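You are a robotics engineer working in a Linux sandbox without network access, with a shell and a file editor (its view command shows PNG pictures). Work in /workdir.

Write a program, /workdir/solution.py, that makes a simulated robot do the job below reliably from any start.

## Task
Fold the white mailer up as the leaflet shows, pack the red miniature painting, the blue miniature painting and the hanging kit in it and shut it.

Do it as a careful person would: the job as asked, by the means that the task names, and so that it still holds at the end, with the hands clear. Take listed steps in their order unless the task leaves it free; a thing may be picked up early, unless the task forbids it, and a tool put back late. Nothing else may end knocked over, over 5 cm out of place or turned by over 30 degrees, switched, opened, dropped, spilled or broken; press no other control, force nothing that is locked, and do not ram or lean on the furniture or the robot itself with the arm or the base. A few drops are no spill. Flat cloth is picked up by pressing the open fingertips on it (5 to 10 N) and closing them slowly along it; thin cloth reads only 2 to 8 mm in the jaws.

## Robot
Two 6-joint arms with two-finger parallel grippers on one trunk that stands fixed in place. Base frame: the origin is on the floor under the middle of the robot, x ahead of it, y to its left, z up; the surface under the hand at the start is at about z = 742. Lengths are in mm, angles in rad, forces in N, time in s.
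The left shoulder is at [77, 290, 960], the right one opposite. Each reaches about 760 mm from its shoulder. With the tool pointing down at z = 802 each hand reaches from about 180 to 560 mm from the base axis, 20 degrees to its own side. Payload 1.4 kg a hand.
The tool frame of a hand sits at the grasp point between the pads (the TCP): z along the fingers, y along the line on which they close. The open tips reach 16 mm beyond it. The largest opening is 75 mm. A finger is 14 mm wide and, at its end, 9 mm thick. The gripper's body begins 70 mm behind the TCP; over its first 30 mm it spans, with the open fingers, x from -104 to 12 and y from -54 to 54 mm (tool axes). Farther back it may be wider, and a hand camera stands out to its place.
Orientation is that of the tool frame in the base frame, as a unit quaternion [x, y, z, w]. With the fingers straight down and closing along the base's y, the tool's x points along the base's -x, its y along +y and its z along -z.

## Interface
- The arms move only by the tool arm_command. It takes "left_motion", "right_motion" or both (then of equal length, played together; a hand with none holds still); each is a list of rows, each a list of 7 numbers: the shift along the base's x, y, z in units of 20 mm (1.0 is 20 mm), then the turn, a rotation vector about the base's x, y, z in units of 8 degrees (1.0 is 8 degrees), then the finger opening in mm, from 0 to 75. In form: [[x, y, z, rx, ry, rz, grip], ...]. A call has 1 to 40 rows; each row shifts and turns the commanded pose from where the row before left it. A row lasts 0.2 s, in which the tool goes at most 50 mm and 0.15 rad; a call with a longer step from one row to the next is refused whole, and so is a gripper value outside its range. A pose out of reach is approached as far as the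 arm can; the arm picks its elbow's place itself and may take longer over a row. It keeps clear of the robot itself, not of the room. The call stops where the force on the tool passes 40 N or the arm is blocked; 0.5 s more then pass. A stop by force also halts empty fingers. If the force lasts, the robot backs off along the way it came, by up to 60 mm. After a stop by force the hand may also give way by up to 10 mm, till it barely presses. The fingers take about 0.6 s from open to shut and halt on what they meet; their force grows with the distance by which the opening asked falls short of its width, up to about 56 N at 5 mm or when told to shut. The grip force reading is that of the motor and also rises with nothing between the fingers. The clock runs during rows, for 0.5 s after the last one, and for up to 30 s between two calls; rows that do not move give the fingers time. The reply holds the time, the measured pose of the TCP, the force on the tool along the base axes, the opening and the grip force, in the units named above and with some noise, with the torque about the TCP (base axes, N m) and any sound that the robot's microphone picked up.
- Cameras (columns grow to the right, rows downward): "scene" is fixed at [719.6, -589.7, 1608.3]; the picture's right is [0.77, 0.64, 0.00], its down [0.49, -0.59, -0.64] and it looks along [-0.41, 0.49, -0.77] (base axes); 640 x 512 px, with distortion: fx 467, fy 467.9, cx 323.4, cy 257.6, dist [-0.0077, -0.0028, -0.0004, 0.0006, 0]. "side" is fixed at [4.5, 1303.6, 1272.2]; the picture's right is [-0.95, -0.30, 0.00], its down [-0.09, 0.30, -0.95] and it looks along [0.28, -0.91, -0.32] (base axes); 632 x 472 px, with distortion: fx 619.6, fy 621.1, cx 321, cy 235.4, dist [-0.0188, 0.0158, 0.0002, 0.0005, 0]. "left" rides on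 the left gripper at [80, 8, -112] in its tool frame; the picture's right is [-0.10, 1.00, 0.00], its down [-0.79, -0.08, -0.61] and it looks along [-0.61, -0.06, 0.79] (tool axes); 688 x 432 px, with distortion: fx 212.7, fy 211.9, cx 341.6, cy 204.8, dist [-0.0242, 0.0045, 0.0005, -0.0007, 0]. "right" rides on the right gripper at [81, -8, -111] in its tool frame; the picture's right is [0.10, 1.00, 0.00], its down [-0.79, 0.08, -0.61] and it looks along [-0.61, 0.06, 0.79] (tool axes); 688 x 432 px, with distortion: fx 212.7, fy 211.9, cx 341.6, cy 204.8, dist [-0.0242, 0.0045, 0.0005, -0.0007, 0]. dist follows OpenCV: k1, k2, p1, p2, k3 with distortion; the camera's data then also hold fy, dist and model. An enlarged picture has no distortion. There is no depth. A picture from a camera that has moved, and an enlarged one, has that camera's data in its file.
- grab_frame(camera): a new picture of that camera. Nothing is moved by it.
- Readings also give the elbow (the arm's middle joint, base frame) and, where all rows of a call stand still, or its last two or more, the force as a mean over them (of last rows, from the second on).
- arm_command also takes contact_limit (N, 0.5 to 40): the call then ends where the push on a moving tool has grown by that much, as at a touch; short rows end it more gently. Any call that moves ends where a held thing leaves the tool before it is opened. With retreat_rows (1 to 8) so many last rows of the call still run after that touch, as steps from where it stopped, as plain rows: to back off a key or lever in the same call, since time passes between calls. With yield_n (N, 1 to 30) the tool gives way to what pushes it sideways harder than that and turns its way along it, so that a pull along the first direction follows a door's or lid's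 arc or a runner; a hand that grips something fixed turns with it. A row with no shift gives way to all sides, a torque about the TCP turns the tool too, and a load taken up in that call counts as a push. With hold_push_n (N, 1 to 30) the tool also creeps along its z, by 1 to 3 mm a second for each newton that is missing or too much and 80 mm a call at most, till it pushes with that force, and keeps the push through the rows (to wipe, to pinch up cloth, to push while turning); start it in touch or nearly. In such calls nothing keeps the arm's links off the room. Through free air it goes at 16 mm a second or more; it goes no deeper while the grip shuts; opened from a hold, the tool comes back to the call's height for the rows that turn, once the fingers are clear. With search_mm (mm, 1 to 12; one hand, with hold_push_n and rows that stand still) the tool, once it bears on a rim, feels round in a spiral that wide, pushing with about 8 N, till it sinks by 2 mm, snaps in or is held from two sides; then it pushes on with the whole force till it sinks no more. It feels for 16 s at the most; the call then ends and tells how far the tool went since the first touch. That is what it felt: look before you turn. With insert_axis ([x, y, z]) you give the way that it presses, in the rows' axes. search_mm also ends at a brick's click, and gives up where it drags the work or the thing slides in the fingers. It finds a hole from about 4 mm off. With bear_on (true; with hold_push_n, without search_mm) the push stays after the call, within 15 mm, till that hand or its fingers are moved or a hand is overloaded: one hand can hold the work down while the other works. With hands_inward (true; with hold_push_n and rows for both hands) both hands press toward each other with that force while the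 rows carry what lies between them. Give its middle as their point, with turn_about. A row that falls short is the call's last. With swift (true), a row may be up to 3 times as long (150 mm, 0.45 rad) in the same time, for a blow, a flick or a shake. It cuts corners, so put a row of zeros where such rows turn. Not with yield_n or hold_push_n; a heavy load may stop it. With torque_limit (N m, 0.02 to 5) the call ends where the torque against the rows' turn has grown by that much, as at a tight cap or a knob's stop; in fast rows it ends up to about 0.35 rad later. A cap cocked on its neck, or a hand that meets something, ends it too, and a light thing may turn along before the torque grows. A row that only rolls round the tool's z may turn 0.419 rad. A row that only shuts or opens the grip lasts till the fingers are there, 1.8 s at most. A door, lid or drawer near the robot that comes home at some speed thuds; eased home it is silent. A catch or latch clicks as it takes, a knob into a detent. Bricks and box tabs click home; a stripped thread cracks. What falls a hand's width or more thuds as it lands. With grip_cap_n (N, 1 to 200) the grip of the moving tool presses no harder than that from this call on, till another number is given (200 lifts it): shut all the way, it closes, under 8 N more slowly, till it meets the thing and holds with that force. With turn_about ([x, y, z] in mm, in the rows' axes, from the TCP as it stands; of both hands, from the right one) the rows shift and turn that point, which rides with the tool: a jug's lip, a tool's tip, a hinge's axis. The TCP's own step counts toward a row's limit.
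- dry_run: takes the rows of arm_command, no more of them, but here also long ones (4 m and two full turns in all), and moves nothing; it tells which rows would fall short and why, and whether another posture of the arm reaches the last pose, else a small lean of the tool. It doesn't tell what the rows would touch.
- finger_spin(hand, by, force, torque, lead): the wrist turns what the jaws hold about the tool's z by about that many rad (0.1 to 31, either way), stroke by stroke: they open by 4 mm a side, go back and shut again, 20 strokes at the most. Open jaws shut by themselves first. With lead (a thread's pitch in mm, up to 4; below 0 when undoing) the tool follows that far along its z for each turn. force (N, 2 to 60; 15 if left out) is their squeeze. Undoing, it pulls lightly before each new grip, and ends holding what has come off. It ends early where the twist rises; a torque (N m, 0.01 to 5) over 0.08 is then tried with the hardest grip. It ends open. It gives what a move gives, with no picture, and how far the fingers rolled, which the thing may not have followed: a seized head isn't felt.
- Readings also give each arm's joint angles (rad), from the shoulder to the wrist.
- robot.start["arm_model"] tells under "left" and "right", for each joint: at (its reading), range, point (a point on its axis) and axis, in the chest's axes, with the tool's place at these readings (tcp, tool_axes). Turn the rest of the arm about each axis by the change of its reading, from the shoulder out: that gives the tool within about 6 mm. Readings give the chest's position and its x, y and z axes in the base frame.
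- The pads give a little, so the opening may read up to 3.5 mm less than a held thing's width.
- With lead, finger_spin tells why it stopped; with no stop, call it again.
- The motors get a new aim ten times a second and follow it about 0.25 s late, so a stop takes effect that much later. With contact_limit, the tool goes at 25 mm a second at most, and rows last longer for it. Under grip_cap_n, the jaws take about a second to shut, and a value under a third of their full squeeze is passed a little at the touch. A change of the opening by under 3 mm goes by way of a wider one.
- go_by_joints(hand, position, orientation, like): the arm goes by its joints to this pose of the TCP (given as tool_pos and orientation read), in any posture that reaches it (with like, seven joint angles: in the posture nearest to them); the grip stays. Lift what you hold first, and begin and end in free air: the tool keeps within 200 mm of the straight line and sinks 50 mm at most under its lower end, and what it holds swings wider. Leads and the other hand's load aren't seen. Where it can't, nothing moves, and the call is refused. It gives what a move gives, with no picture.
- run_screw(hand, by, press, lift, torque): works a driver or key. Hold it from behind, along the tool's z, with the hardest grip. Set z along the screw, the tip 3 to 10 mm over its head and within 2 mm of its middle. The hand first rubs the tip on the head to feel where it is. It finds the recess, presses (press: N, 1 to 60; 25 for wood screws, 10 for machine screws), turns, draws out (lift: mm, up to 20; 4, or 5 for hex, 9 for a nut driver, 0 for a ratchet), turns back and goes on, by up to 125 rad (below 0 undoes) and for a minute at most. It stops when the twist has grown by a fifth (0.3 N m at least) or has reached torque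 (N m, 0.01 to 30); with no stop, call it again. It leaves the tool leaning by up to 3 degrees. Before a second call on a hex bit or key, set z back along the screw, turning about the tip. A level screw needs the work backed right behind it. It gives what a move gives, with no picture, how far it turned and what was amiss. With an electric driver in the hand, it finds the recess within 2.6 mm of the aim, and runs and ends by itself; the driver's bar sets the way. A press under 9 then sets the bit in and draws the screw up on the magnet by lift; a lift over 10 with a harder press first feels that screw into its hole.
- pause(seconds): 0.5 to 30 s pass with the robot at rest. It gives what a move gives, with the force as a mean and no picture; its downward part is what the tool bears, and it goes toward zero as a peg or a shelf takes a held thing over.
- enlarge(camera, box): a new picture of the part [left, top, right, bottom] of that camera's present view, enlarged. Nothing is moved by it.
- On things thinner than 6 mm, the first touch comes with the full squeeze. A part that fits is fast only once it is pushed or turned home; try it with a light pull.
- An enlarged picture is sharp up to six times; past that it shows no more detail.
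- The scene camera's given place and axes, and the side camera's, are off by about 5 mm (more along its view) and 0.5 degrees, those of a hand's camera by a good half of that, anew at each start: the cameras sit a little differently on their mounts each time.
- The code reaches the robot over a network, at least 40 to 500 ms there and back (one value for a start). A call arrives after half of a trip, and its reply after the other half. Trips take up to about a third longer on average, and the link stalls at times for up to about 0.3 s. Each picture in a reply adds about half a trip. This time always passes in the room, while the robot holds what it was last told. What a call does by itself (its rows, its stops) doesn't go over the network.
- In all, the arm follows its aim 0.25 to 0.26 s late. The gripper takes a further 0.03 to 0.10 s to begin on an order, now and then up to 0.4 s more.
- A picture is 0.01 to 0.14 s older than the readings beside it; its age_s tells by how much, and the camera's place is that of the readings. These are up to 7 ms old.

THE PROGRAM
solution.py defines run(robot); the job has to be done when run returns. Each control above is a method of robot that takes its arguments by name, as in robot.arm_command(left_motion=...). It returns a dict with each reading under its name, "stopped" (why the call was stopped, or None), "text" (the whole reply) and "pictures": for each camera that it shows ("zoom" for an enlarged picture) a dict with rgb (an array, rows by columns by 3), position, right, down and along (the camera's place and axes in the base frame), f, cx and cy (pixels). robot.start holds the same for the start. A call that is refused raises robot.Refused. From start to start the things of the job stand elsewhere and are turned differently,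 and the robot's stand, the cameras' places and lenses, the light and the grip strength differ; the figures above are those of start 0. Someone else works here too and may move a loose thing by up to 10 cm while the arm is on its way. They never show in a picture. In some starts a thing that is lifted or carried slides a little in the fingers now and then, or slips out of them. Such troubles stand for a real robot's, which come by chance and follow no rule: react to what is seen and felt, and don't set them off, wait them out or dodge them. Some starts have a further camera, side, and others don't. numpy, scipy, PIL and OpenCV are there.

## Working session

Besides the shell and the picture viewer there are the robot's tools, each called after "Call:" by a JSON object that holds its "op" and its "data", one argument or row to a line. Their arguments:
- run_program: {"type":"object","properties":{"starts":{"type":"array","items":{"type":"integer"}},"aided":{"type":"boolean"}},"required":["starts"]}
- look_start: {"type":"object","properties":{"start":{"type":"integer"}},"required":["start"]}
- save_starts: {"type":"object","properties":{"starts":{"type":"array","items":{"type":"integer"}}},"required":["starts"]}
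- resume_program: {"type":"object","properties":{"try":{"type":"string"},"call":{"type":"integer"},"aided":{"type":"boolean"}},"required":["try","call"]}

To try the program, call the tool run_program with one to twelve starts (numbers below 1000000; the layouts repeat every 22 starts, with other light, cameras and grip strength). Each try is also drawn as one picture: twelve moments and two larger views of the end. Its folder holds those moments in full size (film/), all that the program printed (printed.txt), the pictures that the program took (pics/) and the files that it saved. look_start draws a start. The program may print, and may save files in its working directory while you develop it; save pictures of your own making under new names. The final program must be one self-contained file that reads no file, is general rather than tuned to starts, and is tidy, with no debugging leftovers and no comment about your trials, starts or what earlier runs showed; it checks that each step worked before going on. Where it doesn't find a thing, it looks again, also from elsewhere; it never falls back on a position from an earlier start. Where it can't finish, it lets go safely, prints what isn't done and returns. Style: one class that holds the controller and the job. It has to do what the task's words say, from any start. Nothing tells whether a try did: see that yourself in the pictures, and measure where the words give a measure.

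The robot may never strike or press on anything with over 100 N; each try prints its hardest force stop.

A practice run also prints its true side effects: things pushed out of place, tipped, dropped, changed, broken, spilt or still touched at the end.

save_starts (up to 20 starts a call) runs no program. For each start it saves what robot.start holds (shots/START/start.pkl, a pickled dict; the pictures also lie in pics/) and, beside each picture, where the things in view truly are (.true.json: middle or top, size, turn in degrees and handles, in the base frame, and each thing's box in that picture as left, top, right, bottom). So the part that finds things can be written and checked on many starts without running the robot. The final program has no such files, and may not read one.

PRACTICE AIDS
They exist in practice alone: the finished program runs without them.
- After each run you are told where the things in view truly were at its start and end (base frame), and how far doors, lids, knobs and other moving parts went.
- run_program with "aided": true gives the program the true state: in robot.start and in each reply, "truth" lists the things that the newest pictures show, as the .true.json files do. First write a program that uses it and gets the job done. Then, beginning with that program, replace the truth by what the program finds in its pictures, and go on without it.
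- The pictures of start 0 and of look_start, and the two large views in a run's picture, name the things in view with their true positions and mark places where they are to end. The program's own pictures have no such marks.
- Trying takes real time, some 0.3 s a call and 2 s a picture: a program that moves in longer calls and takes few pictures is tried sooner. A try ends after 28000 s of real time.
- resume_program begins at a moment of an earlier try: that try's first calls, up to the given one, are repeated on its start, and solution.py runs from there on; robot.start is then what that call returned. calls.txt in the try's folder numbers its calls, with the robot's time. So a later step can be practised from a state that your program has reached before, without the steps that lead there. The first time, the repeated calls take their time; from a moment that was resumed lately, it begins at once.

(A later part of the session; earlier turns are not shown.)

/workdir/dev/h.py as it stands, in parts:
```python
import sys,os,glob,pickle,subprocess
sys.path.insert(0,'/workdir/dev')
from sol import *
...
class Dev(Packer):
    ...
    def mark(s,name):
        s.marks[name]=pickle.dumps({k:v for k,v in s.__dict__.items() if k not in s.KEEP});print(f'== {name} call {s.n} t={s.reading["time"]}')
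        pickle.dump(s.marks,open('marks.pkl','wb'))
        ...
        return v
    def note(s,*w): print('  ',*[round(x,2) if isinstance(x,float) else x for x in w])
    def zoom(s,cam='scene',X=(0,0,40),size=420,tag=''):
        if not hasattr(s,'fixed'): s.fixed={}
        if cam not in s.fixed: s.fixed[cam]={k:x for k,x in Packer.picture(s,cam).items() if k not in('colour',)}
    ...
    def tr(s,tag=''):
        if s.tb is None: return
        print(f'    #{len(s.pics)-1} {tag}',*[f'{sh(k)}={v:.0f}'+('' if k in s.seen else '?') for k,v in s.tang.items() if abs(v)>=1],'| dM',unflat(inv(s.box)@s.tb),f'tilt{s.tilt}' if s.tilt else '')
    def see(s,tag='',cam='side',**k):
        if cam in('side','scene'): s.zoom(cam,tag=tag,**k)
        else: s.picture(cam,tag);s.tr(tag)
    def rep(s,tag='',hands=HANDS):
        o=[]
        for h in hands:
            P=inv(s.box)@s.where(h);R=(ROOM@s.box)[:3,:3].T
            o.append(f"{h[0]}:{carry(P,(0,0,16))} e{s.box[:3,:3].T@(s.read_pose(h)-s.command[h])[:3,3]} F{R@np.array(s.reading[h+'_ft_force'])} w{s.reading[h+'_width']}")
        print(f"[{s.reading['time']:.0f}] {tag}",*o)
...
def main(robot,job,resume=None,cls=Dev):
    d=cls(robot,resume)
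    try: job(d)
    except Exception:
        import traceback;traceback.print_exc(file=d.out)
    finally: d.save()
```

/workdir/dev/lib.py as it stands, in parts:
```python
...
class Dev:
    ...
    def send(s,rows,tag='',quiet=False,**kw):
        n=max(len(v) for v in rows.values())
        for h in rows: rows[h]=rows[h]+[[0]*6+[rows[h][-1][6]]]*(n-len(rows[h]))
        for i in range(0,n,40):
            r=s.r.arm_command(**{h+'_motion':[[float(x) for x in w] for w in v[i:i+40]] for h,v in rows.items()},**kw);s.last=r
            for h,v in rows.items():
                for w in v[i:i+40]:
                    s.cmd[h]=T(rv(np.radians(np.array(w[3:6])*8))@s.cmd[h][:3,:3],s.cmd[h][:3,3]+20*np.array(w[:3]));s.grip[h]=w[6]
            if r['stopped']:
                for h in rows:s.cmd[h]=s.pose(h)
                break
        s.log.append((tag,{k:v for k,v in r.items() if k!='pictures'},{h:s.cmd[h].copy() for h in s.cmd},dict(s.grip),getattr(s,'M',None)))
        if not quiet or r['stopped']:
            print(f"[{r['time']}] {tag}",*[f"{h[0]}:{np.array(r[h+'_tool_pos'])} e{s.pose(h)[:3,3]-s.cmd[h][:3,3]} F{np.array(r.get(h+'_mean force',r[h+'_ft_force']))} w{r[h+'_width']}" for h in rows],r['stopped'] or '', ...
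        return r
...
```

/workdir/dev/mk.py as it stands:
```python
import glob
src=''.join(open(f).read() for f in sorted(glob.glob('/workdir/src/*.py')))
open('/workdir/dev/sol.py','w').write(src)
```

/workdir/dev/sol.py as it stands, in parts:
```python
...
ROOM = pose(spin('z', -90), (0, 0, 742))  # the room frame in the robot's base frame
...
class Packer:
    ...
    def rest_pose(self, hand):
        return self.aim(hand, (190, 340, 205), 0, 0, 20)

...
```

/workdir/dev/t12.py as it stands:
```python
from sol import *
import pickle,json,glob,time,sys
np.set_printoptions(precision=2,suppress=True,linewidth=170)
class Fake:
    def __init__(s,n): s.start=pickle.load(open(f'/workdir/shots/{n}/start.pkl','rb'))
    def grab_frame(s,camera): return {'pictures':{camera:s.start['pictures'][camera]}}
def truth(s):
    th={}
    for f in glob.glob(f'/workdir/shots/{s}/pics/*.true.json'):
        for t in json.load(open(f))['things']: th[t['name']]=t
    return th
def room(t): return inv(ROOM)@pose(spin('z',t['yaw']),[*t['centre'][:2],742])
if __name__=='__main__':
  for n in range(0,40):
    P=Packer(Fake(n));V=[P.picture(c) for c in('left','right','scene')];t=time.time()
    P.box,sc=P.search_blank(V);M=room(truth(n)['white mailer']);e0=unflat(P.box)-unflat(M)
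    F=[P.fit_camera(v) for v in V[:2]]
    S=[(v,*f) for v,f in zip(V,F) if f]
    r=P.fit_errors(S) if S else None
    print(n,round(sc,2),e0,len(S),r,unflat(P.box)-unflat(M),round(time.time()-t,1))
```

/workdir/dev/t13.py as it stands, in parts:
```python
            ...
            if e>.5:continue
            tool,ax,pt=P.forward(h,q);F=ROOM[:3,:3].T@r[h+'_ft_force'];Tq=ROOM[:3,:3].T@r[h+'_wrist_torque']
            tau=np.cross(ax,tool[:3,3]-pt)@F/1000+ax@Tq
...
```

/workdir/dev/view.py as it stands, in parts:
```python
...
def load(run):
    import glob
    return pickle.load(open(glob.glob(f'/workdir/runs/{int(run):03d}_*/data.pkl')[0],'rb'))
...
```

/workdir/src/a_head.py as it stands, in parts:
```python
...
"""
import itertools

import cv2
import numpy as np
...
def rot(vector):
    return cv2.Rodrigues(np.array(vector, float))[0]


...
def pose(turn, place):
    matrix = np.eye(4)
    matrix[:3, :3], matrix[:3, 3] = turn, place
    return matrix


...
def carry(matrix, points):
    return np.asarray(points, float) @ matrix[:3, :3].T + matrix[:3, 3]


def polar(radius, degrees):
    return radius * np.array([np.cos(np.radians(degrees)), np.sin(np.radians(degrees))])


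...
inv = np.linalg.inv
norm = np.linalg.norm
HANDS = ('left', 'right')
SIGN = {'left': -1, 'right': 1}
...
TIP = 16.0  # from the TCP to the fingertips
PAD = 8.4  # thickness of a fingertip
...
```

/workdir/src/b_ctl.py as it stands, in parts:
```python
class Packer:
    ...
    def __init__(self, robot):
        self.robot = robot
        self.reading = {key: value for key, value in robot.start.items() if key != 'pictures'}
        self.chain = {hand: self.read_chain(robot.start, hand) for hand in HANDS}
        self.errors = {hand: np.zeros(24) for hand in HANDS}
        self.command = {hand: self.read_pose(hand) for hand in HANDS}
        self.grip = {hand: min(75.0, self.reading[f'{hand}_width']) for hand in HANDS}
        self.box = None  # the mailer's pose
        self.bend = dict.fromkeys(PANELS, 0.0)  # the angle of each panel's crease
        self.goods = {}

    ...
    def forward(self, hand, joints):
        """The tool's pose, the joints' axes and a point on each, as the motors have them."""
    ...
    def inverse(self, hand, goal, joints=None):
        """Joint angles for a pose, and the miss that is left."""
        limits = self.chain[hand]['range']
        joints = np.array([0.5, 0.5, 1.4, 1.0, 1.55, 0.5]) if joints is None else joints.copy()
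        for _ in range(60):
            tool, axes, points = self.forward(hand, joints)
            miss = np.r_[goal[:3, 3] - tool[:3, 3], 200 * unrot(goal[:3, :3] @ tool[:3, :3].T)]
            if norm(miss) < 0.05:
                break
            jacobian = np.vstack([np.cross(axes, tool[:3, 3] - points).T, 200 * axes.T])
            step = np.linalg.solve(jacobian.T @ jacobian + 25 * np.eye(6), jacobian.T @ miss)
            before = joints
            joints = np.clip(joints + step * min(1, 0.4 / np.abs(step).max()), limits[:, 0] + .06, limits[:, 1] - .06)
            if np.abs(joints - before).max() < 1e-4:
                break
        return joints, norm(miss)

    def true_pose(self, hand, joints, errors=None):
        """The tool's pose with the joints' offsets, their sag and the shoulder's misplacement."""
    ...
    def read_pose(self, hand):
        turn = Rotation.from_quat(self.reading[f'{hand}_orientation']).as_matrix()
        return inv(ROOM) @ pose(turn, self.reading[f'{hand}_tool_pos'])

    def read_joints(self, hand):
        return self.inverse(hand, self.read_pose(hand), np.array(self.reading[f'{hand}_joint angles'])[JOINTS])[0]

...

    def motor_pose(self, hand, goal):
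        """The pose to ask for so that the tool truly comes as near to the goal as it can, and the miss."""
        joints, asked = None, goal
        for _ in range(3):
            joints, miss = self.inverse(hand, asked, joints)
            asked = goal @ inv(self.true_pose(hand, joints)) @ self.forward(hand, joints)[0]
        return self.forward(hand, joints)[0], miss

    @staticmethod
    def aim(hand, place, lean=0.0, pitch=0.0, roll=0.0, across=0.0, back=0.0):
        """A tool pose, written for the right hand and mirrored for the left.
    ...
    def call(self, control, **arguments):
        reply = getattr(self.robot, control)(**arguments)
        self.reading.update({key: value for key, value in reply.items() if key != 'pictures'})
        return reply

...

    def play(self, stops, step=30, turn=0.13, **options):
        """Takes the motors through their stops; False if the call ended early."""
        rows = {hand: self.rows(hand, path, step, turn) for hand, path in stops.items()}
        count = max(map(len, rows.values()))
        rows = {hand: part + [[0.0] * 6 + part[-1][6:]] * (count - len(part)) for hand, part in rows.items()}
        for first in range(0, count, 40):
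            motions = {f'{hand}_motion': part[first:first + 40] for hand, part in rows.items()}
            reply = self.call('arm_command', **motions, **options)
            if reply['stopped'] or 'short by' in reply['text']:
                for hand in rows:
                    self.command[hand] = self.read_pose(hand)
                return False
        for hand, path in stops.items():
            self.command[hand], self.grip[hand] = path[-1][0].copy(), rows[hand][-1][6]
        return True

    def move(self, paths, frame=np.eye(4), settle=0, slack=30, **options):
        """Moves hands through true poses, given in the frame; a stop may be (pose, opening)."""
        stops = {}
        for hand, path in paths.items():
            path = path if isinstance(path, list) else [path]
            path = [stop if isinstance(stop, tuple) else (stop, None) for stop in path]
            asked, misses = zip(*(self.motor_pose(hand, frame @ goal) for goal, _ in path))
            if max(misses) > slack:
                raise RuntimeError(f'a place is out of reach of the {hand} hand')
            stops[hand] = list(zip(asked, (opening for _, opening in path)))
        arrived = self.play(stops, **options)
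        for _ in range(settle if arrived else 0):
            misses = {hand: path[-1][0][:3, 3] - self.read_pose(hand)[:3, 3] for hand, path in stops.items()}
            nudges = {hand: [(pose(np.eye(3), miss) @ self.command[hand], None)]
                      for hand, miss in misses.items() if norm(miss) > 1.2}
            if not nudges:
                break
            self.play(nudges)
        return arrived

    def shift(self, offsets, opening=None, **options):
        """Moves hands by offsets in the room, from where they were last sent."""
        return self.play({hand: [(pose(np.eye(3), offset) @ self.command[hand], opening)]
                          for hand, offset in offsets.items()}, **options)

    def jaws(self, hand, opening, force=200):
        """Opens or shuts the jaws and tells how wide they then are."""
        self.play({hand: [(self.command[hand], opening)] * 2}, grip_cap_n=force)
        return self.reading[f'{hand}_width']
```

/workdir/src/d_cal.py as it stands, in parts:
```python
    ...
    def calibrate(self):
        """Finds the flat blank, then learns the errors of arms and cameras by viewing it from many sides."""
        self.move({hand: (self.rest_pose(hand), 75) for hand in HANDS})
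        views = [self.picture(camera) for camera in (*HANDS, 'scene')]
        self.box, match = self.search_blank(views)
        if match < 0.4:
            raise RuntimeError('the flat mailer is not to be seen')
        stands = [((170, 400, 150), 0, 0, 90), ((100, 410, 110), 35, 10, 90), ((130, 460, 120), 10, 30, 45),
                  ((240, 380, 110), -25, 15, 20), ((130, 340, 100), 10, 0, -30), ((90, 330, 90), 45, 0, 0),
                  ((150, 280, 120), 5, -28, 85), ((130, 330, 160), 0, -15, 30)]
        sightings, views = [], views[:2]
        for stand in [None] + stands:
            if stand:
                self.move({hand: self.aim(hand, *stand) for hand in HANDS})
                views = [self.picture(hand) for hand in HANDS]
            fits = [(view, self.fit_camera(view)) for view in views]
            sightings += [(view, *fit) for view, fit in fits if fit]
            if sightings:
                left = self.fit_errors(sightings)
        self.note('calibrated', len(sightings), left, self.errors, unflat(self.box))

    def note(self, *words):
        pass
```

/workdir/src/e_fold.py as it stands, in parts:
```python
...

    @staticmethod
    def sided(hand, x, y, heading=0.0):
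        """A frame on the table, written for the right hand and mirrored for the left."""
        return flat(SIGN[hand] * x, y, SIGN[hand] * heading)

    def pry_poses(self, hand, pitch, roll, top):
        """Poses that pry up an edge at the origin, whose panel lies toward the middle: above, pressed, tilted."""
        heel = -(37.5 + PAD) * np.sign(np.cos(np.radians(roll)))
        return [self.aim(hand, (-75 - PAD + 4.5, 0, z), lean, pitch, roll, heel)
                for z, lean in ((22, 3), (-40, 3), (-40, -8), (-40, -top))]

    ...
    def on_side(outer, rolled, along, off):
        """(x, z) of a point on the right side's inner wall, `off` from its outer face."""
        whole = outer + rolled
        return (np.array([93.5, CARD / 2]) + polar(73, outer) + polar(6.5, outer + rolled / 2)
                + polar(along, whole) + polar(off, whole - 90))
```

View /tmp/v.png

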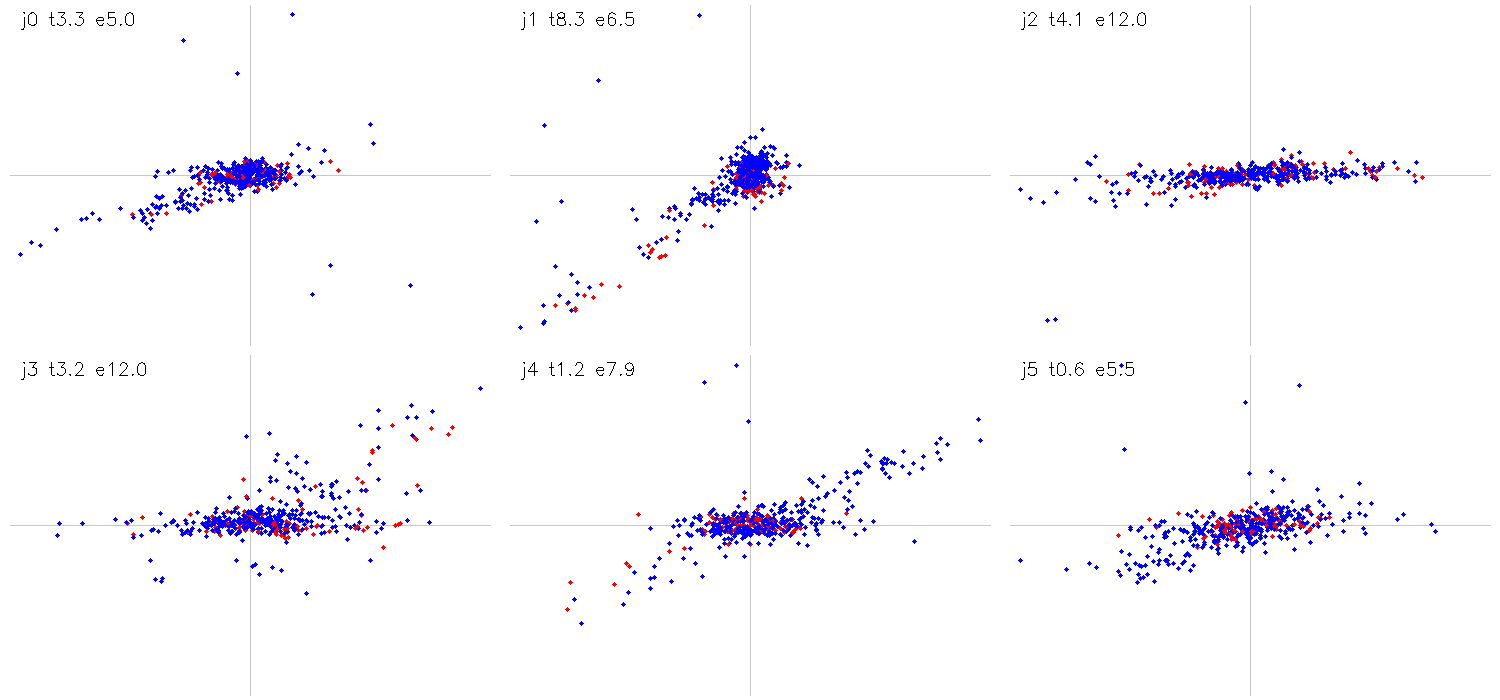

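```bash
cd /workdir/src; python3 - <<'E'
s=open('b_ctl.py').read()
s=s.replace('''    def motor_pose(self, hand, goal):
        """The pose to ask for so that the tool truly comes as near to the goal as it can, and the miss."""
''','''    def motor_pose(self, hand, goal, push=(0, 0, 0), across=0.0):
        """The pose to ask for so that the tool truly comes to the goal and pushes there, and the miss in reach."""
''').replace('''        return self.forward(hand, joints)[0], miss
''','''        tool, axes, points = self.forward(hand, joints)
        torques = np.cross(axes, carry(tool, (0, -SIGN[hand] * across, TIP)) - points) @ push / 1000
        limits = self.chain[hand]['range']
        joints = np.clip(joints + torques / SPRINGS, limits[:, 0] + .06, limits[:, 1] - .06)
        return self.forward(hand, joints)[0], miss
''')
a=s.index('    def move(');b=s.index('        arrived = ')
s=s[:a]+'''    def move(self, paths, frame=np.eye(4), settle=0, slack=30, **options):
        """Moves hands through true poses, given in the frame. A stop is a pose or a Stop."""
        stops = {}
        for hand, path in paths.items():
            stops[hand] = []
            for stop in path if isinstance(path, list) else [path]:
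                stop = Stop(*stop) if isinstance(stop, tuple) else Stop(stop)
                asked, miss = self.motor_pose(hand, frame @ stop.pose, frame[:3, :3] @ stop.push, stop.across)
                if miss > slack:
                    raise RuntimeError(f'a place is out of reach of the {hand} hand')
                stops[hand].append((asked, stop.opening))
'''+s[b:]
open('b_ctl.py','w').write(s)
s=open('a_head.py').read()
s=s.replace("import itertools\n","import itertools\nfrom collections import namedtuple\n")
s=s.replace("DOWN = ","SPRINGS = np.array([80, 80, 80, 15, 15, 15])  # stiffness of the joints, N m per rad\nDOWN = ",1)
s=s.replace("GOODS = ","""# A stop on a hand's way: pose, opening, the force to push with, and where across the jaws that force acts.
Stop = namedtuple('Stop', 'pose opening push across', defaults=(None, (0, 0, 0), 0.0))

GOODS = """)
open('a_head.py','w').write(s)
E
cd ../dev; python3 mk.py; cat > /workdir/solution.py <<'E'
import sys; sys.path.insert(0,'/workdir/dev')
from h import *
def run(robot): main(robot,job,(29,'cal'))
def job(d):
    A=d.aim;R=[]
    d.move({h:d.rest_pose(h) for h in HANDS})
    for pl,o in(((60,-20),(30,25,0)),((200,0),(0,0,90))):
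        G=lambda h,z:A(h,(*pl,z),*o)
        d.move({h:(G(h,25),0) for h in HANDS},d.box,settle=1)
        for F in((0,0,0),(0,0,-8),(0,0,-16),(6,0,-16),(-6,0,-16),(0,6,-16),(0,-6,-16),(0,0,-16)):
            d.move({h:Stop(G(h,5 if o[0] else 3),0,F) for h in HANDS},d.box,step=10);r=d.call('pause',seconds=1.0);d.rep(str(F))
            for h in HANDS:
                q=d.read_joints(h);qc=d.inverse(h,d.command[h],q)[0]
                R.append((h,q,qc,r.get(h+'_mean force',r[h+'_ft_force']),r[h+'_wrist_torque'],*d.forward(h,q)))
        d.move({h:G(h,25) for h in HANDS},d.box)
    pickle.dump(R,open('k.pkl','wb'));print(r['text'])
E
```

```text
(no output)
```

Call:
{"op": "resume_program", "data": {
  "try": "029_start1",
  "call": 28,
  "aided": true
}}

```text
start 1: the program ran to its end; ended at 91 s after 38 calls; force stops 1, the hardest at 40 N; side effects: none; picture: runs/030_start1/film.png
truly, at the start (base frame, mm): white mailer middle [373.0, 16.0, 743.0], turned -101.0 degrees; red miniature painting middle [353.0, 446.0, 750.0], turned 94.0 degrees; white mailer inside top [377.0, 15.0, 745.0], turned -101.0 degrees; blue miniature painting middle [550.0, 308.0, 750.0], turned -60.0 degrees; hanging kit middle [497.0, -234.0, 750.0], turned -132.0 degrees; white mailer left front ear middle [304.0, 146.0, 743.0], turned to -0.0 degrees (shut 90.0, open 0.0); white mailer left inner wall middle [411.0, 221.0, 743.0], turned to 0.0 degrees (shut 90.0, open 0.0); white mailer left wall top middle [404.0, 183.0, 743.0], turned to 0.0 degrees (shut 90.0, open 0.0); white mailer left outer wall middle [397.0, 144.0, 743.0], turned to -0.0 degrees (shut 90.0, open 0.0); white mailer left back ear middle [484.0, 112.0, 743.0], turned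 to 0.0 degrees (shut 90.0, open 0.0); white mailer front wall middle [282.0, 33.0, 743.0], turned to 0.0 degrees (shut 90.0, open 0.0); white mailer right inner wall middle [334.0, -190.0, 743.0], turned to 0.0 degrees (shut 90.0, open 0.0); white mailer back wall middle [464.0, -1.0, 743.0], turned to -0.0 degrees (shut 90.0, open 0.0); white mailer right wall top middle [342.0, -151.0, 743.0], turned to 0.0 degrees (shut 90.0, open 0.0); white mailer left lid wing middle [574.0, 89.0, 743.0], turned to 0.0 degrees (shut 90.0, open 0.0); white mailer right front ear middle [262.0, -81.0, 743.0], turned to -0.0 degrees (shut 90.0, open 0.0)
truly, at the end (base frame, mm): white mailer middle [380.0, 59.0, 744.0], turned -108.0 degrees; red miniature painting middle [353.0, 446.0, 750.0], turned 94.0 degrees; white mailer inside top [384.0, 58.0, 745.0], turned -108.0 degrees; blue miniature painting middle [550.0, 308.0, 750.0], turned -60.0 degrees; hanging kit middle [497.0, -234.0, 750.0], turned -132.0 degrees; white mailer left wall top middle [431.0, 221.0, 744.0], turned to 0.7 degrees (shut 90.0, open 0.0); white mailer left outer wall middle [419.0, 183.0, 744.0], turned to -0.0 degrees (shut 90.0, open 0.0); white mailer right inner wall middle [317.0, -140.0, 744.0], turned to 0.1 degrees (shut 90.0, open 0.0); white mailer left inner wall middle [443.0, 259.0, 744.0], turned to 0.1 degrees (shut 90.0, open 0.0); white mailer left front ear middle [327.0, 197.0, 744.0], turned to 0.2 degrees (shut 90.0, open 0.0); white mailer right wall top middle [329.0, -103.0, 744.0], turned to -0.1 degrees (shut 90.0, open 0.0); white mailer right outer wall middle [341.0, -65.0, 744.0], turned to 0.0 degrees (shut 90.0, open 0.0); white mailer left back ear middle [502.0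, 141.0, 744.0], turned to 0.2 degrees (shut 90.0, open 0.0); white mailer right back ear middle [433.0, -78.0, 744.0], turned to 0.0 degrees (shut 90.0, open 0.0); white mailer front wall middle [292.0, 87.0, 744.0], turned to 0.2 degrees (shut 90.0, open 0.0); white mailer right front ear middle [258.0, -23.0, 744.0], turned to 0.0 degrees (shut 90.0, open 0.0)
truly, parts that move: white mailer left front ear turns from 90 (shut) to 0 (open) degrees: -0 at the start, -0 to 0.3 on the way, 0.2 at the end; white mailer left inner wall turns from 90 (shut) to 0 (open) degrees: 0 at the start, 0 to 0.1 on the way, 0.1 at the end; white mailer left wall top turns from 90 (shut) to 0 (open) degrees: 0 at the start, 0 to 0.7 on the way, 0.7 at the end; white mailer left outer wall turns from 90 (shut) to 0 (open) degrees: -0 at the start, -0.1 to 0.1 on the way, -0 at the end; white mailer left back ear turns from 90 (shut) to 0 (open) degrees: 0 at the start, 0 to 0.2 on the way, 0.2 at the end; white mailer front wall turns from 90 (shut) to 0 (open) degrees: 0 at the start, 0 to 0.2 on the way, 0.2 at the end; white mailer right inner wall turns from 90 (shut) to 0 (open) degrees: 0 at the start, 0 to 0.1 on the way, 0.1 at the end; white mailer back wall turns from 90 (shut) to 0 (open) degrees: -0 at the start, -0 to -0 on the way, -0 at the end
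```

```bash
cd /workdir; cat runs/030*/log.txt; cat > /tmp/s.py <<'E'
import sys;sys.path.insert(0,'/workdir/dev')
from t12 import *
R=pickle.load(open(glob.glob('/workdir/runs/030*/k.pkl')[0],'rb'))
for hh in HANDS:
    E=[];TA=[]
    for h,q,qc,F,Tq,tool,ax,pt in R:
        if h!=hh:continue
        F=ROOM[:3,:3].T@F;Tq=ROOM[:3,:3].T@Tq
        E.append(q-qc);TA.append(np.cross(ax,tool[:3,3]-pt)@F/1000+ax@Tq)
    E=np.array(E);TA=np.array(TA)
    for j in range(6):
        c=np.polyfit(E[:,j],TA[:,j],1);print(hh,j,c,np.std(np.polyval(c,E[:,j])-TA[:,j]).round(2),np.ptp(TA[:,j]).round(2))
E
python3 /tmp/s.py
```

```text
resumed cal 28 [np.float64(0.7), np.float64(0.9)]
[43] (0, 0, 0) l:[-59.2 -19.3   8.6] e[0.7 0.7 3.5] F[ 0.2 -0.3  2.4] w0.1 r:[ 58.9 -20.5   6.9] e[-1.  -0.4  1.9] F[ 1.7 -1.2  4.2] w0.1
[47] (0, 0, -8) l:[-59.8 -20.    5.9] e[11.9 23.9 22.8] F[-0.3  0.  10.1] w0.1 r:[ 60.  -21.1   4.7] e[-27.5  20.1  26.2] F[ 1.3 -0.9  8.3] w0.1
   !! 36 None ["right hand out of reach, approached as far as the arm can: row 2 (row 2: the arm would meet the robot's body; short by 7.0 mm and 0.017 rad)"]
[49] (0, 0, -16) l:[-60.5 -19.9   5. ] e[0.2 0.1 0.1] F[ 0.1 -1.4 13.3] w0.1 r:[ 60.5 -21.2   4.3] e[-0.1 -0.   0. ] F[ 0.9 -0.6  9.3] w0.1
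   !! 38 None ["right hand out of reach, approached as far as the arm can: row 1 (row 1: the arm would meet the robot's body; short by 10.0 mm and 0.035 rad)"]
[52] (6, 0, -16) l:[-60.1 -20.4   4.5] e[0.  0.  0.1] F[-0.6 -1.8 16.4] w0.1 r:[ 60.5 -21.2   4.3] e[0. 0. 0.] F[ 1.8 -0.5  9.2] w0.1
   !! 40 None ["right hand out of reach, approached as far as the arm can: row 1 (row 1: the arm would meet the robot's body; short by 9.0 mm and 0.035 rad)"]
[54] (-6, 0, -16) l:[-60.9 -20.8   4.2] e[ 0.1 -0.2  0.1] F[-0.9 -1.5 17.2] w0.1 r:[ 60.5 -21.1   4.3] e[0. 0. 0.] F[ 1.4 -0.7  9.8] w0.1
   !! 42 None ["right hand out of reach, approached as far as the arm can: row 1 (row 1: the arm would meet the robot's body; short by 9.0 mm and 0.035 rad)"]
[56] (0, 6, -16) l:[-60.7 -21.    3.5] e[-0.5  0.4  0.2] F[-1.  -4.1 20. ] w0.1 r:[ 60.5 -21.1   4.3] e[-0.1 -0.   0. ] F[ 1.3 -0.6  9.1] w0.1
   !! 44 None ["right hand out of reach, approached as far as the arm can: row 1 (row 1: the arm would meet the robot's body; short by 10.0 mm and 0.035 rad)"]
[59] (0, -6, -16) l:[-60.5 -22.1   2.8] e[-0.3  0.3  0.2] F[-2.2 -2.9 22.7] w0.1 r:[ 60.5 -21.1   4.3] e[ 0.  -0.1  0. ] F[ 0.6 -0.1  9.3] w0.1
   !! 46 None ["right hand out of reach, approached as far as the arm can: row 1 (row 1: the arm would meet the robot's body; short by 9.0 mm and 0.035 rad)"]
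[61] (0, 0, -16) l:[-60.6 -23.    1.3] e[ 0.  -0.2 -0.1] F[-2.7 -4.3 25.5] w0.1 r:[ 60.4 -21.    4.3] e[0. 0. 0.] F[ 0.5 -0.8 10.6] w0.1
   !! 49 stopped in row 2 (left hand): the force on the tool passed its limit at 40 N (the readings are from after the stop); the commanded pose is now the measured one []
[68] (0, 0, 0) l:[-185.2    1.     3.6] e[14.1  0.2  0.2] F[5.7 0.6 5.5] w0.1 r:[189.2   1.9   2.3] e[-10.1   1.5  -1.2] F[-1.2 -0.5  3.4] w0.1
[70] (0, 0, -8) l:[-185.     0.5    2.7] e[13.1 12.5 14.2] F[ 5.   0.5 13.8] w0.1 r:[188.9   2.    1.4] e[-12.6   8.9   8.7] F[-1.7 -1.2 10.6] w0.1
[73] (0, 0, -16) l:[-185.1    0.3    1.6] e[11.9 25.8 27.2] F[ 5.9 -1.6 21.3] w0.1 r:[188.8   1.8   0.6] e[-15.1  16.3  18.3] F[-3.9  0.6 18.5] w0.1
[76] (6, 0, -16) l:[-182.1   -0.3    1.5] e[-7.4 21.5 27.8] F[ 0.4 -2.  19.9] w0.1 r:[193.   -0.9  -0.2] e[-39.6  25.7  16.7] F[-9.3 -0.5 19.8] w0.1
[80] (-6, 0, -16) l:[-187.     0.3    1.4] e[32.  30.4 25.2] F[10.7 -3.6 21.8] w0.1 r:[185.6   0.7   0.8] e[11.3  3.9 16.5] F[ 0.8 -1.9 17.7] w0.1
[83] (0, 6, -16) l:[-184.9    2.     2.2] e[  7.9 -14.7  18.7] F[ 5.9 -8.2 20.7] w0.1 r:[188.7   3.4   0.9] e[ -3.7 -14.7  12.9] F[-3.4 -5.9 17.5] w0.1
[87] (0, -6, -16) l:[-186.4   -5.2    0.2] e[15.3 62.4 28.9] F[ 5.   0.9 21.6] w0.0 r:[190.7  -3.1  -0.4] e[-25.4  43.9  19.3] F[-2.   2.2 20.6] w0.1
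[90] (0, 0, -16) l:[-185.3    0.4    1.7] e[11.8 25.9 27.3] F[ 5.1 -3.9 21.2] w0.0 r:[188.7   2.    0.6] e[-15.2  16.5  18.3] F[-2.4 -2.  19.4] w0.1
time: 90.0
left_tool_pos: [404.8, 199.3, 756.7]
left_orientation: [0.767, 0.641, -0.009, 0.036]
left_ft_force: [-4.7, -4.3, 21.2]
left_mean force: [-4.87, -4.97, 21.67]
left_wrist_torque: [0.03, -0.1, 0.05]
left_width: 0.0
left_finger_force: 0.0
left_joint angles: [0.38, 0.618, 0.0, 1.969, 0.501, 1.52, -1.368]
left_elbow: [219.4, 236.8, 1174.3]
right_tool_pos: [338.5, -170.7, 759.2]
right_orientation: [-0.631, 0.776, -0.001, 0.017]
right_ft_force: [-1.5, 2.7, 19.4]
right_mean force: [-1.09, 3.13, 19.78]
right_wrist_torque: [0.04, 0.06, -0.01]
right_width: 0.1
right_finger_force: 43.2
right_joint angles: [0.539, 0.543, 0.0, 2.096, 0.469, 1.567, -0.827]
right_elbow: [193.5, -219.1, 1185.5]
chest position: [-0.6, -0.0, 959.9]
chest axes: [[1.0, 0.0, 0.0006], [0.0, 1.0, 0.0001], [-0.0006, -0.0001, 1.0]]
stops so far: 1, the hardest at 40 N
left 0 [76.54 -0.1 ] 0.19 4.38
left 1 [14.64 -4.69] 1.83 6.94
left 2 [-0.11 -2.59] 1.16 4.64
left 3 [-3.22 -0.51] 0.75 3.01
left 4 [11.58 -0.66] 0.47 2.17
left 5 [-4.32  0.26] 0.14 0.5
right 0 [74.16 -0.02] 0.13 2.6
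right 1 [39.59 -2.41] 0.98 5.53
right 2 [22.64 -2.12] 1.22 5.0
right 3 [ 1.65 -0.28] 0.64 1.92
right 4 [10.93 -0.2 ] 0.11 1.23
right 5 [3.81 0.07] 0.09 0.39
```

```bash
cd /workdir/src; python3 - <<'E'
s=open('b_ctl.py').read()
a=s.index('    def motor_pose(');b=s.index('    @staticmethod\n    def aim(')
s=s[:a]+'''    def motor_joints(self, hand, goal):
        """The readings at which the tool truly is at the goal, or as near as it gets, and the miss."""
        joints, asked = None, goal
        for _ in range(3):
            joints, miss = self.inverse(hand, asked, joints)
            asked = goal @ inv(self.true_pose(hand, joints)) @ self.forward(hand, joints)[0]
        return joints, miss

    def wind_up(self, hand, joints, push, across=0.0):
        """How far beyond their angles the soft joints must be sent for a fingertip to push with a force."""
        tool, axes, points = self.forward(hand, joints)
        return np.cross(axes, carry(tool, (0, -SIGN[hand] * across, TIP)) - points) @ push / 1000 / SPRINGS

    def order_pose(self, hand, joints):
        limits = self.chain[hand]['range']
        return self.forward(hand, np.clip(joints, limits[:, 0] + .06, limits[:, 1] - .06))[0]

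'''+s[b:]
a=s.index('    def play(');b=s.index('    def shift(')
s=s[:a]+'''    def play(self, stops, step=30, turn=0.13, **options):
        """Takes the motors through their stops; False if the call ended early."""
        rows = {hand: self.rows(hand, path, step, turn) for hand, path in stops.items()}
        count = max(map(len, rows.values()))
        rows = {hand: part + [[0.0] * 6 + part[-1][6:]] * (count - len(part)) for hand, part in rows.items()}
        for first in range(0, count, 40):
            motions = {f'{hand}_motion': part[first:first + 40] for hand, part in rows.items()}
            reply = self.call('arm_command', **motions, **options)
            short = re.search(r'\\(row (\\d+):[^)]*short by', reply['text'])
            for hand, part in rows.items():
                for row in part[first:first + (int(short[1]) if short else 40)]:
                    twist, shift = np.radians(row[3:6]) * 8 @ ROOM[:3, :3], 20 * np.array(row[:3]) @ ROOM[:3, :3]
                    self.command[hand] = pose(rot(twist) @ self.command[hand][:3, :3], self.command[hand][:3, 3] + shift)
                    self.grip[hand] = row[6]
                if reply['stopped']:
                    self.command[hand] = self.read_pose(hand)
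            if short or reply['stopped']:
                self.adrift = True
                return False
        return True

    def move(self, paths, frame=np.eye(4), settle=0, slack=30, **options):
        """Moves hands through true poses, given in the frame. A stop is a pose or a Stop."""
        stops, wanted, sent = {}, {}, {}
        for hand, path in paths.items():
            stops[hand], before = [], self.read_joints(hand)
            for stop in path if isinstance(path, list) else [path]:
                stop = Stop(*stop) if isinstance(stop, tuple) else Stop(stop)
                wanted[hand], miss = self.motor_joints(hand, frame @ stop.pose)
                if miss > slack:
                    raise RuntimeError(f'a place is out of reach of the {hand} hand')
                sent[hand] = (wanted[hand] + self.lag(hand, wanted[hand] - before)
                              + self.wind_up(hand, wanted[hand], frame[:3, :3] @ stop.push, stop.across))
                stops[hand].append((self.order_pose(hand, sent[hand]), stop.opening))
                before = wanted[hand]
        arrived = self.play(stops, **options)
        for _ in range(settle):
            late = [hand for hand in paths
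                    if norm((self.forward(hand, wanted[hand])[0] - self.read_pose(hand))[:3, 3]) > 1.2]
            if not late or not arrived:
                break
            for hand in late:
                sent[hand] += wanted[hand] - self.read_joints(hand)
            arrived = self.play({hand: [(self.order_pose(hand, sent[hand]), None)] for hand in late})
        return arrived

    def lag(self, hand, travel):
        """By how much the joints, held back by friction and weight, end short of their orders."""
        return self.droop[hand] + FRICTION * np.tanh(travel / 0.004)

    def anchor(self, hand):
        """Orders a free hand to its own place in absolute terms, so that its commanded pose is known exactly."""
        goal = self.order_pose(hand, self.read_joints(hand) + self.droop[hand])
        place = ROOM @ goal
        self.call('go_by_joints', hand=hand, position=place[:3, 3].tolist(),
                  orientation=Rotation.from_matrix(place[:3, :3]).as_quat().tolist(),
                  like=self.reading[f'{hand}_joint angles'])
        self.command[hand] = goal

'''+s[b:]
s=s.replace("        self.box = None","        self.droop = {hand: np.zeros(6) for hand in HANDS}\n        self.adrift = False  # a call ended early, so the commanded poses are known only roughly\n        self.box = None")
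open('b_ctl.py','w').write(s)
s=open('a_head.py').read()
s=s.replace("import itertools\n","import itertools\nimport re\n").replace("[80, 80, 80, 15, 15, 15])  # stiffness of the joints, N m per rad\n","[80, 80, 80, 10, 10, 10])  # stiffness of the joints, N m per rad\nFRICTION = np.radians([.15, .35, .22, .25, .23, .2])  # the lag that their friction causes\n")
open('a_head.py','w').write(s)
s=open('d_cal.py').read()
s=s.replace('''        self.move({hand: (self.rest_pose(hand), 75) for hand in HANDS})
''','''        for hand in HANDS:
            self.anchor(hand)
        self.move({hand: (self.rest_pose(hand), 75) for hand in HANDS})
''').replace('''        for stand in [None] + stands:
            if stand:
                self.move({hand: self.aim(hand, *stand) for hand in HANDS})
''','''        for count, stand in enumerate([None] + stands):
            if stand:
                self.move({hand: self.aim(hand, *stand) for hand in HANDS})
                for hand in HANDS:
                    wanted = self.motor_joints(hand, self.aim(hand, *stand))[0]
                    self.note(hand, np.degrees(wanted - self.read_joints(hand)) * 10)
                    self.droop[hand] += np.clip(wanted - self.read_joints(hand), -.015, .015) / count
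''').replace("self.errors, unflat","*map(np.degrees,self.droop.values()), unflat")
s=s.replace("((130, 330, 160), 0, -15, 30)","((130, 330, 150), 0, -12, 30)")
open('d_cal.py','w').write(s)
s=open('e_fold.py').read()
a=s.index('    def pry_poses(');b=s.index('    @staticmethod\n    def on_side')
s=s[:a]+'''    def pry_stops(self, hand, pitch, roll, top):
        """Stops that pry up an edge at the origin, whose panel lies toward the middle: above, pressed, tilted."""
        heel = -(37.5 + PAD) * np.sign(np.cos(np.radians(roll)))
        return [Stop(self.aim(hand, (-75 - PAD + 4.5, 0, z), lean, pitch, roll, heel), opening, (0, 0, -push), heel * share)
                for z, lean, opening, push, share in ((14, 3, 75, 0, 0), (3, 3, 75, 3, 0), (3, 2, 75, 18, .3),
                                                      (3, -8, None, 18, 1), (3, -top, None, 18, 1))]

    def pry(self, hand, frame, pitch=0.0, roll=0.0, top=32):
        """Lifts a flat panel by its edge: one finger stands on the card, the other pinches the edge and rises."""
        above, touched, pressed, started, tilted = self.pry_stops(hand, pitch, roll, top)
        self.move({hand: above}, frame, settle=2)
        self.move({hand: [touched, pressed]}, frame, step=10)
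        self.note('pressed', hand)
        self.jaws(hand, 50, 10)
        self.note('pinched', hand)
        self.move({hand: started}, frame, turn=0.03)
        self.move({hand: tilted}, frame, turn=0.05)
        self.note('tilted', hand)
        self.jaws(hand, 75)
        self.move({hand: [tilted.pose, pose(np.eye(3), (0, 0, 35)) @ tilted.pose]}, frame, step=15)

    def hold(self, hand, place, lean=0.0, pitch=0.0, roll=0.0, push=10):
        """Presses shut fingertips on the mailer's floor."""
        above, down = (self.aim(hand, (*place, z), lean, pitch, roll, PAD * np.sign(lean)) for z in (16, 4))
        self.move({hand: (above, 0)}, self.box, settle=1)
        self.move({hand: [down, Stop(down, 0, (0, 0, -push))]}, self.box, step=12)

'''+s[b:]
open('e_fold.py','w').write(s)
E
cd ../dev; python3 - <<'E'
s=open('h.py').read()
s=s.replace("    def note(s,*w): print(","    def note(s,*w):\n        if len(w)==2 and isinstance(w[1],str) and w[1] in HANDS: return s.rep(w[0],[w[1]])\n        print(")
open('h.py','w').write(s)
E
python3 mk.py; cat > /workdir/solution.py <<'E'
import sys; sys.path.insert(0,'/workdir/dev')
from h import *
def run(robot): main(robot,job)
def job(d):
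    d.calibrate();d.tr();d.mark('cal')
    h='right';A=d.aim;p=20
    d.move({'left':d.rest_pose('left')})
    d.move({h:A(h,(205,0,90),3,p)},d.box)
    d.pry(h,d.box@d.sided(h,244,0),p);d.see('pried','scene');d.mark('pried')
    d.hold('left',(10,0),30,15,40);d.rep('hold')
    def at(o,u,r,off,lean,w,f=0):
        x,z=d.on_side(o,u,r,off);n=polar(f,o+u+90);return Stop(A(h,(x,0,z),lean,p,0,-(w/2+PAD/2)),w,(n[0],0,n[1]),-w/2)
    d.move({h:[(A(h,(290,0,70),20,p),0),A(h,(258,0,13),40,p,0,-PAD/2)]},d.box,settle=2);d.rep('start',[h])
    d.move({h:A(h,(236,0,13),40,p,0,-PAD/2)},d.box,step=8);d.rep('under',[h]);d.see('under','scene')
    d.move({h:[at(10,20,60,6,40,0,.5),at(22,28,58,6,40,0,1),at(35,35,55,6,35,0,1)]},d.box,step=12);d.rep('a',[h]);d.see('a','scene')
    d.move({h:[at(50,45,52,6,30,40,1.5),at(70,60,52,6,25,75,2),at(90,80,52,5,20,75,2)]},d.box,step=12);d.rep('b',[h]);d.see('b','scene');d.mark('b')
    d.move({h:[at(92,110,52,5,10,75,2.5),at(92,140,52,5,0,75,3)]},d.box,step=12);d.rep('c',[h]);d.see('c','scene');d.mark('c')
    d.move({h:[at(92,160,52,5,0,70,3)]},d.box,step=12);d.rep('d',[h]);d.see('d','scene')
    d.move({h:(A(h,(90,0,24),0,p),30)},d.box,step=8);d.rep('e',[h]);d.see('e','scene');d.mark('e')
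    d.jaws(h,0,15);d.rep('shut',[h]);d.see('shut','scene');d.see('shut',h)
    d.jaws(h,0,60);d.rep('shut',[h]);d.see('shut','scene')
    d.jaws(h,50);d.see('open','scene');d.shift({h:(0,0,120)});d.see('up');d.see('up',h);d.see('up','left')
E
```

```text
(no output)
```

Call:
{"op": "run_program", "data": {
  "starts": [1],
  "aided": true
}}

```text
start 1: the program ran to its end; ended at 88 s after 73 calls; force stops 0; side effects: art mailer is still touched; picture: runs/031_start1/film.png
truly, at the start (base frame, mm): white mailer middle [373.0, 16.0, 743.0], turned -101.0 degrees; red miniature painting middle [353.0, 446.0, 750.0], turned 94.0 degrees; white mailer inside top [377.0, 15.0, 745.0], turned -101.0 degrees; blue miniature painting middle [550.0, 308.0, 750.0], turned -60.0 degrees; hanging kit middle [497.0, -234.0, 750.0], turned -132.0 degrees; white mailer left front ear middle [304.0, 146.0, 743.0], turned to -0.0 degrees (shut 90.0, open 0.0); white mailer left inner wall middle [411.0, 221.0, 743.0], turned to 0.0 degrees (shut 90.0, open 0.0); white mailer left wall top middle [404.0, 183.0, 743.0], turned to 0.0 degrees (shut 90.0, open 0.0); white mailer left outer wall middle [397.0, 144.0, 743.0], turned to -0.0 degrees (shut 90.0, open 0.0); white mailer left back ear middle [484.0, 112.0, 743.0], turned to 0.0 degrees (shut 90.0, open 0.0); white mailer front wall middle [282.0, 33.0, 743.0], turned to 0.0 degrees (shut 90.0, open 0.0); white mailer right inner wall middle [334.0, -190.0, 743.0], turned to 0.0 degrees (shut 90.0, open 0.0); white mailer back wall middle [464.0, -1.0, 743.0], turned to -0.0 degrees (shut 90.0, open 0.0); white mailer right wall top middle [342.0, -151.0, 743.0], turned to 0.0 degrees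 (shut 90.0, open 0.0); white mailer left lid wing middle [574.0, 89.0, 743.0], turned to 0.0 degrees (shut 90.0, open 0.0); white mailer right front ear middle [262.0, -81.0, 743.0], turned to -0.0 degrees (shut 90.0, open 0.0)
truly, at the end (base frame, mm): white mailer middle [373.0, 15.0, 743.0], turned -100.0 degrees; red miniature painting middle [353.0, 446.0, 750.0], turned 94.0 degrees; white mailer inside top [377.0, 14.0, 745.0], turned -100.0 degrees; blue miniature painting middle [550.0, 308.0, 750.0], turned -60.0 degrees; hanging kit middle [497.0, -234.0, 750.0], turned -132.0 degrees; white mailer front wall middle [282.0, 31.0, 744.0], turned to 0.0 degrees (shut 90.0, open 0.0); white mailer back wall middle [464.0, -2.0, 743.0], turned to 0.0 degrees (shut 90.0, open 0.0); white mailer left outer wall middle [396.0, 142.0, 743.0], turned to 0.0 degrees (shut 90.0, open 0.0); white mailer left front ear middle [303.0, 144.0, 744.0], turned to 0.0 degrees (shut 90.0, open 0.0); white mailer right outer wall middle [349.0, -113.0, 744.0], turned to 0.2 degrees (shut 90.0, open 0.0); white mailer left back ear middle [484.0, 111.0, 743.0], turned to 0.0 degrees (shut 90.0, open 0.0); white mailer right front ear middle [262.0, -82.0, 744.0], turned to 0.0 degrees (shut 90.0, open 0.0); white mailer left wall top middle [403.0, 182.0, 744.0], turned to -0.0 degrees (shut 90.0, open 0.0); white mailer right back ear middle [442.0, -115.0, 744.0], turned to 0.0 degrees (shut 90.0, open 0.0); white mailer right wall top middle [342.0, -152.0, 744.0], turned to -1.5 degrees (shut 90.0, open 0.0); white mailer lid middle [554.0, -19.0, 743.0], turned to -0.0 degrees (shut 90.0, open 0.0)
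truly, parts that move: white mailer left front ear turns from 90 (shut) to 0 (open) degrees: -0 at the start, -0 to -0 on the way, 0 at the end; white mailer left inner wall turns from 90 (shut) to 0 (open) degrees: 0 at the start, 0 to 0 on the way, -0 at the end; white mailer left wall top turns from 90 (shut) to 0 (open) degrees: 0 at the start, 0 to 0 on the way, -0 at the end; white mailer left outer wall turns from 90 (shut) to 0 (open) degrees: -0 at the start, -0 to -0 on the way, 0 at the end; white mailer left back ear turns from 90 (shut) to 0 (open) degrees: 0 at the start, 0 to 0 on the way, 0 at the end; white mailer front wall turns from 90 (shut) to 0 (open) degrees: 0 at the start, 0 to 0 on the way, 0 at the end; white mailer right inner wall turns from 90 (shut) to 0 (open) degrees: 0 at the start, 0 to 26.7 on the way, 5.8 at the end; white mailer back wall turns from 90 (shut) to 0 (open) degrees: -0 at the start, -0 to -0 on the way, 0 at the end
```

```bash
cd /workdir; ./v 19: 5 380
```

```text
/workdir/runs/031_start1
   left [-0.8  4.6 -4.   6.5  0.1  0.5]
   right [ 1.5 -3.3  3.4  0.4  0.3  2.6]
   left [ 2.4 -6.4  3.1 -4.5  0.4 -0.3]
   right [ 0.4  0.2 -2.2 -2.1  0.4  0. ]
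   left [-1.6 -0.4 -0.9  2.1 -2.3  0.4]
   right [-2.7  3.9 -4.   8.4 -2.2 -3.3]
   left [-2.3 -1.8  1.5 -5.1 -2.  -2.5]
   right [ 2.5 -0.3  1.2  0.8  0.6  2. ]
   left [  3.1  -5.2  10.4 -13.8  -0.3   4. ]
   right [ 2.8  0.3 -1.5 -2.5  0.9  1.7]
   left [-0.1 -0.8 -1.3 -2.5  0.4  0.6]
   right [ 0.5 -0.4 -0.9 -3.4  1.5  1.4]
   left [ 1.  -4.4  1.2 -1.3  0.5 -0.5]
   right [ 0.4 -7.   6.1 -4.6 -1.4 -0.6]
   left [ 0.2  2.7 -4.2  4.   0.4 -4. ]
   right [-2.5 -1.8  3.1  3.5  0.  -2.7]
   calibrated 18 [1.1 0.6 2.4 3.3 1.4 1.7 2.4 2.1 1.8 2.2 4.9 2.5 2.3 1.8 2.3 3.  3.1 2.9] [ 0.  -0.1 -0.1  0.2 -0.1  0. ] [ 0.2 -0.3  0.2  0.1  0.   0.2] [-19.1 372.6 -10.2]
    #18  | dM [ 2.9  0.9 -0.8] 
== cal call 30 t=36.6
   !! 36 None ["right hand out of reach, approached as far as the arm can: row 8 (row 8: the arm would meet the robot's body; short by 4.0 mm and 0.017 rad)"]
[48] pressed r:[214.6  -5.6   1.7] e[-27.3  40.3  22.6] F[ 2.4 -1.2 15.8] w74.8
[54] pinched r:[213.6  -5.2   1.7] e[-28.2  40.8  22.6] F[ 2.6 -0.7 18.1] w69.1
[57] tilted r:[203.4  -3.9  22.9] e[ 5.3 14.6 30.1] F[ 3.1 -1.2 15.3] w66.2
    #19 pried ri=6 | dM [4.9 1.3 0.2] 
== pried call 43 t=60.2
[65] hold l:[-5.7 -7.7  5.8] e[21.7 28.8 29.5] F[ 0.3  0.5 11.8] w0.0 r:[203.1   2.9  65.6] e[ 0.3  2.9 -0.5] F[-0.7  0.6 -0.8] w75.1
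[69] start r:[260.2  -2.2   9.8] e[-3.3  2.2  2.7] F[-0.3 -0.4 -2.5] w0.3
[71] under r:[244.    0.5   6.7] e[ 5.4  2.8 -3.3] F[ 3.1  1.6 -2. ] w0.3
    #20 under ri=3 rt=-3 | dM [3.9 1.1 0.2] 
[74] a r:[177.8   3.1 101.7] e[-2.1  2.6 -0.1] F[ 0.9 -0.  -2. ] w0.3
    #21 a ri=6 rt=-2 | dM [3.9 1.1 0.2] 
[77] b r:[82.  -4.6 73.3] e[-2.   2.7  1.8] F[ 3.3 -2.5  0.5] w75.2
    #22 b ri=6 rt=-2 | dM [3.9 1.1 0.2] 
== b call 55 t=76.6
[78] c r:[111.6  -5.5  34.1] e[-2.8  5.1  3.9] F[-1.4  1.4  0. ] w75.2
    #23 c ri=6 rt=-2 | dM [3.9 1.1 0.2] 
== c call 57 t=78.5
[80] d r:[125.7  -7.4  23. ] e[-1.8  1.7  0.2] F[-1.6  1.3 -0.1] w70.0
    #24 d ri=6 rt=-2 | dM [3.9 1.1 0.2] 
[81] e r:[85.9  3.2 27.6] e[-1.3  4.8  3.7] F[-1.2  2.1 -1.5] w29.9
    #25 e ri=6 rt=-2 | dM [3.9 1.1 0.2] 
== e call 61 t=81.3
[84] shut r:[83.7  2.6 27.3] e[-3.4  4.2  3.3] F[-0.2  0.2 -0.7] w0.9
    #26 shut ri=6 rt=-2 | dM [3.9 1.1 0.2] 
    #27 shut ri=6 rt=-2 | dM [3.9 1.1 0.2] 
[85] shut r:[83.9  2.8 27.1] e[-3.3  4.4  3.1] F[ 0.3 -0.8  0. ] w0.9
    #28 shut ri=6 rt=-2 | dM [3.9 1.1 0.2] 
    #29 open ri=6 rt=-2 | dM [3.9 1.1 0.2] 
    #30 up ri=6? rt=-2 | dM [3.9 1.1 0.2] 
    #31 up ri=6? rt=-2 | dM [3.9 1.1 0.2] 
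    #32 up ri=6? rt=-2 | dM [3.9 1.1 0.2] 
```

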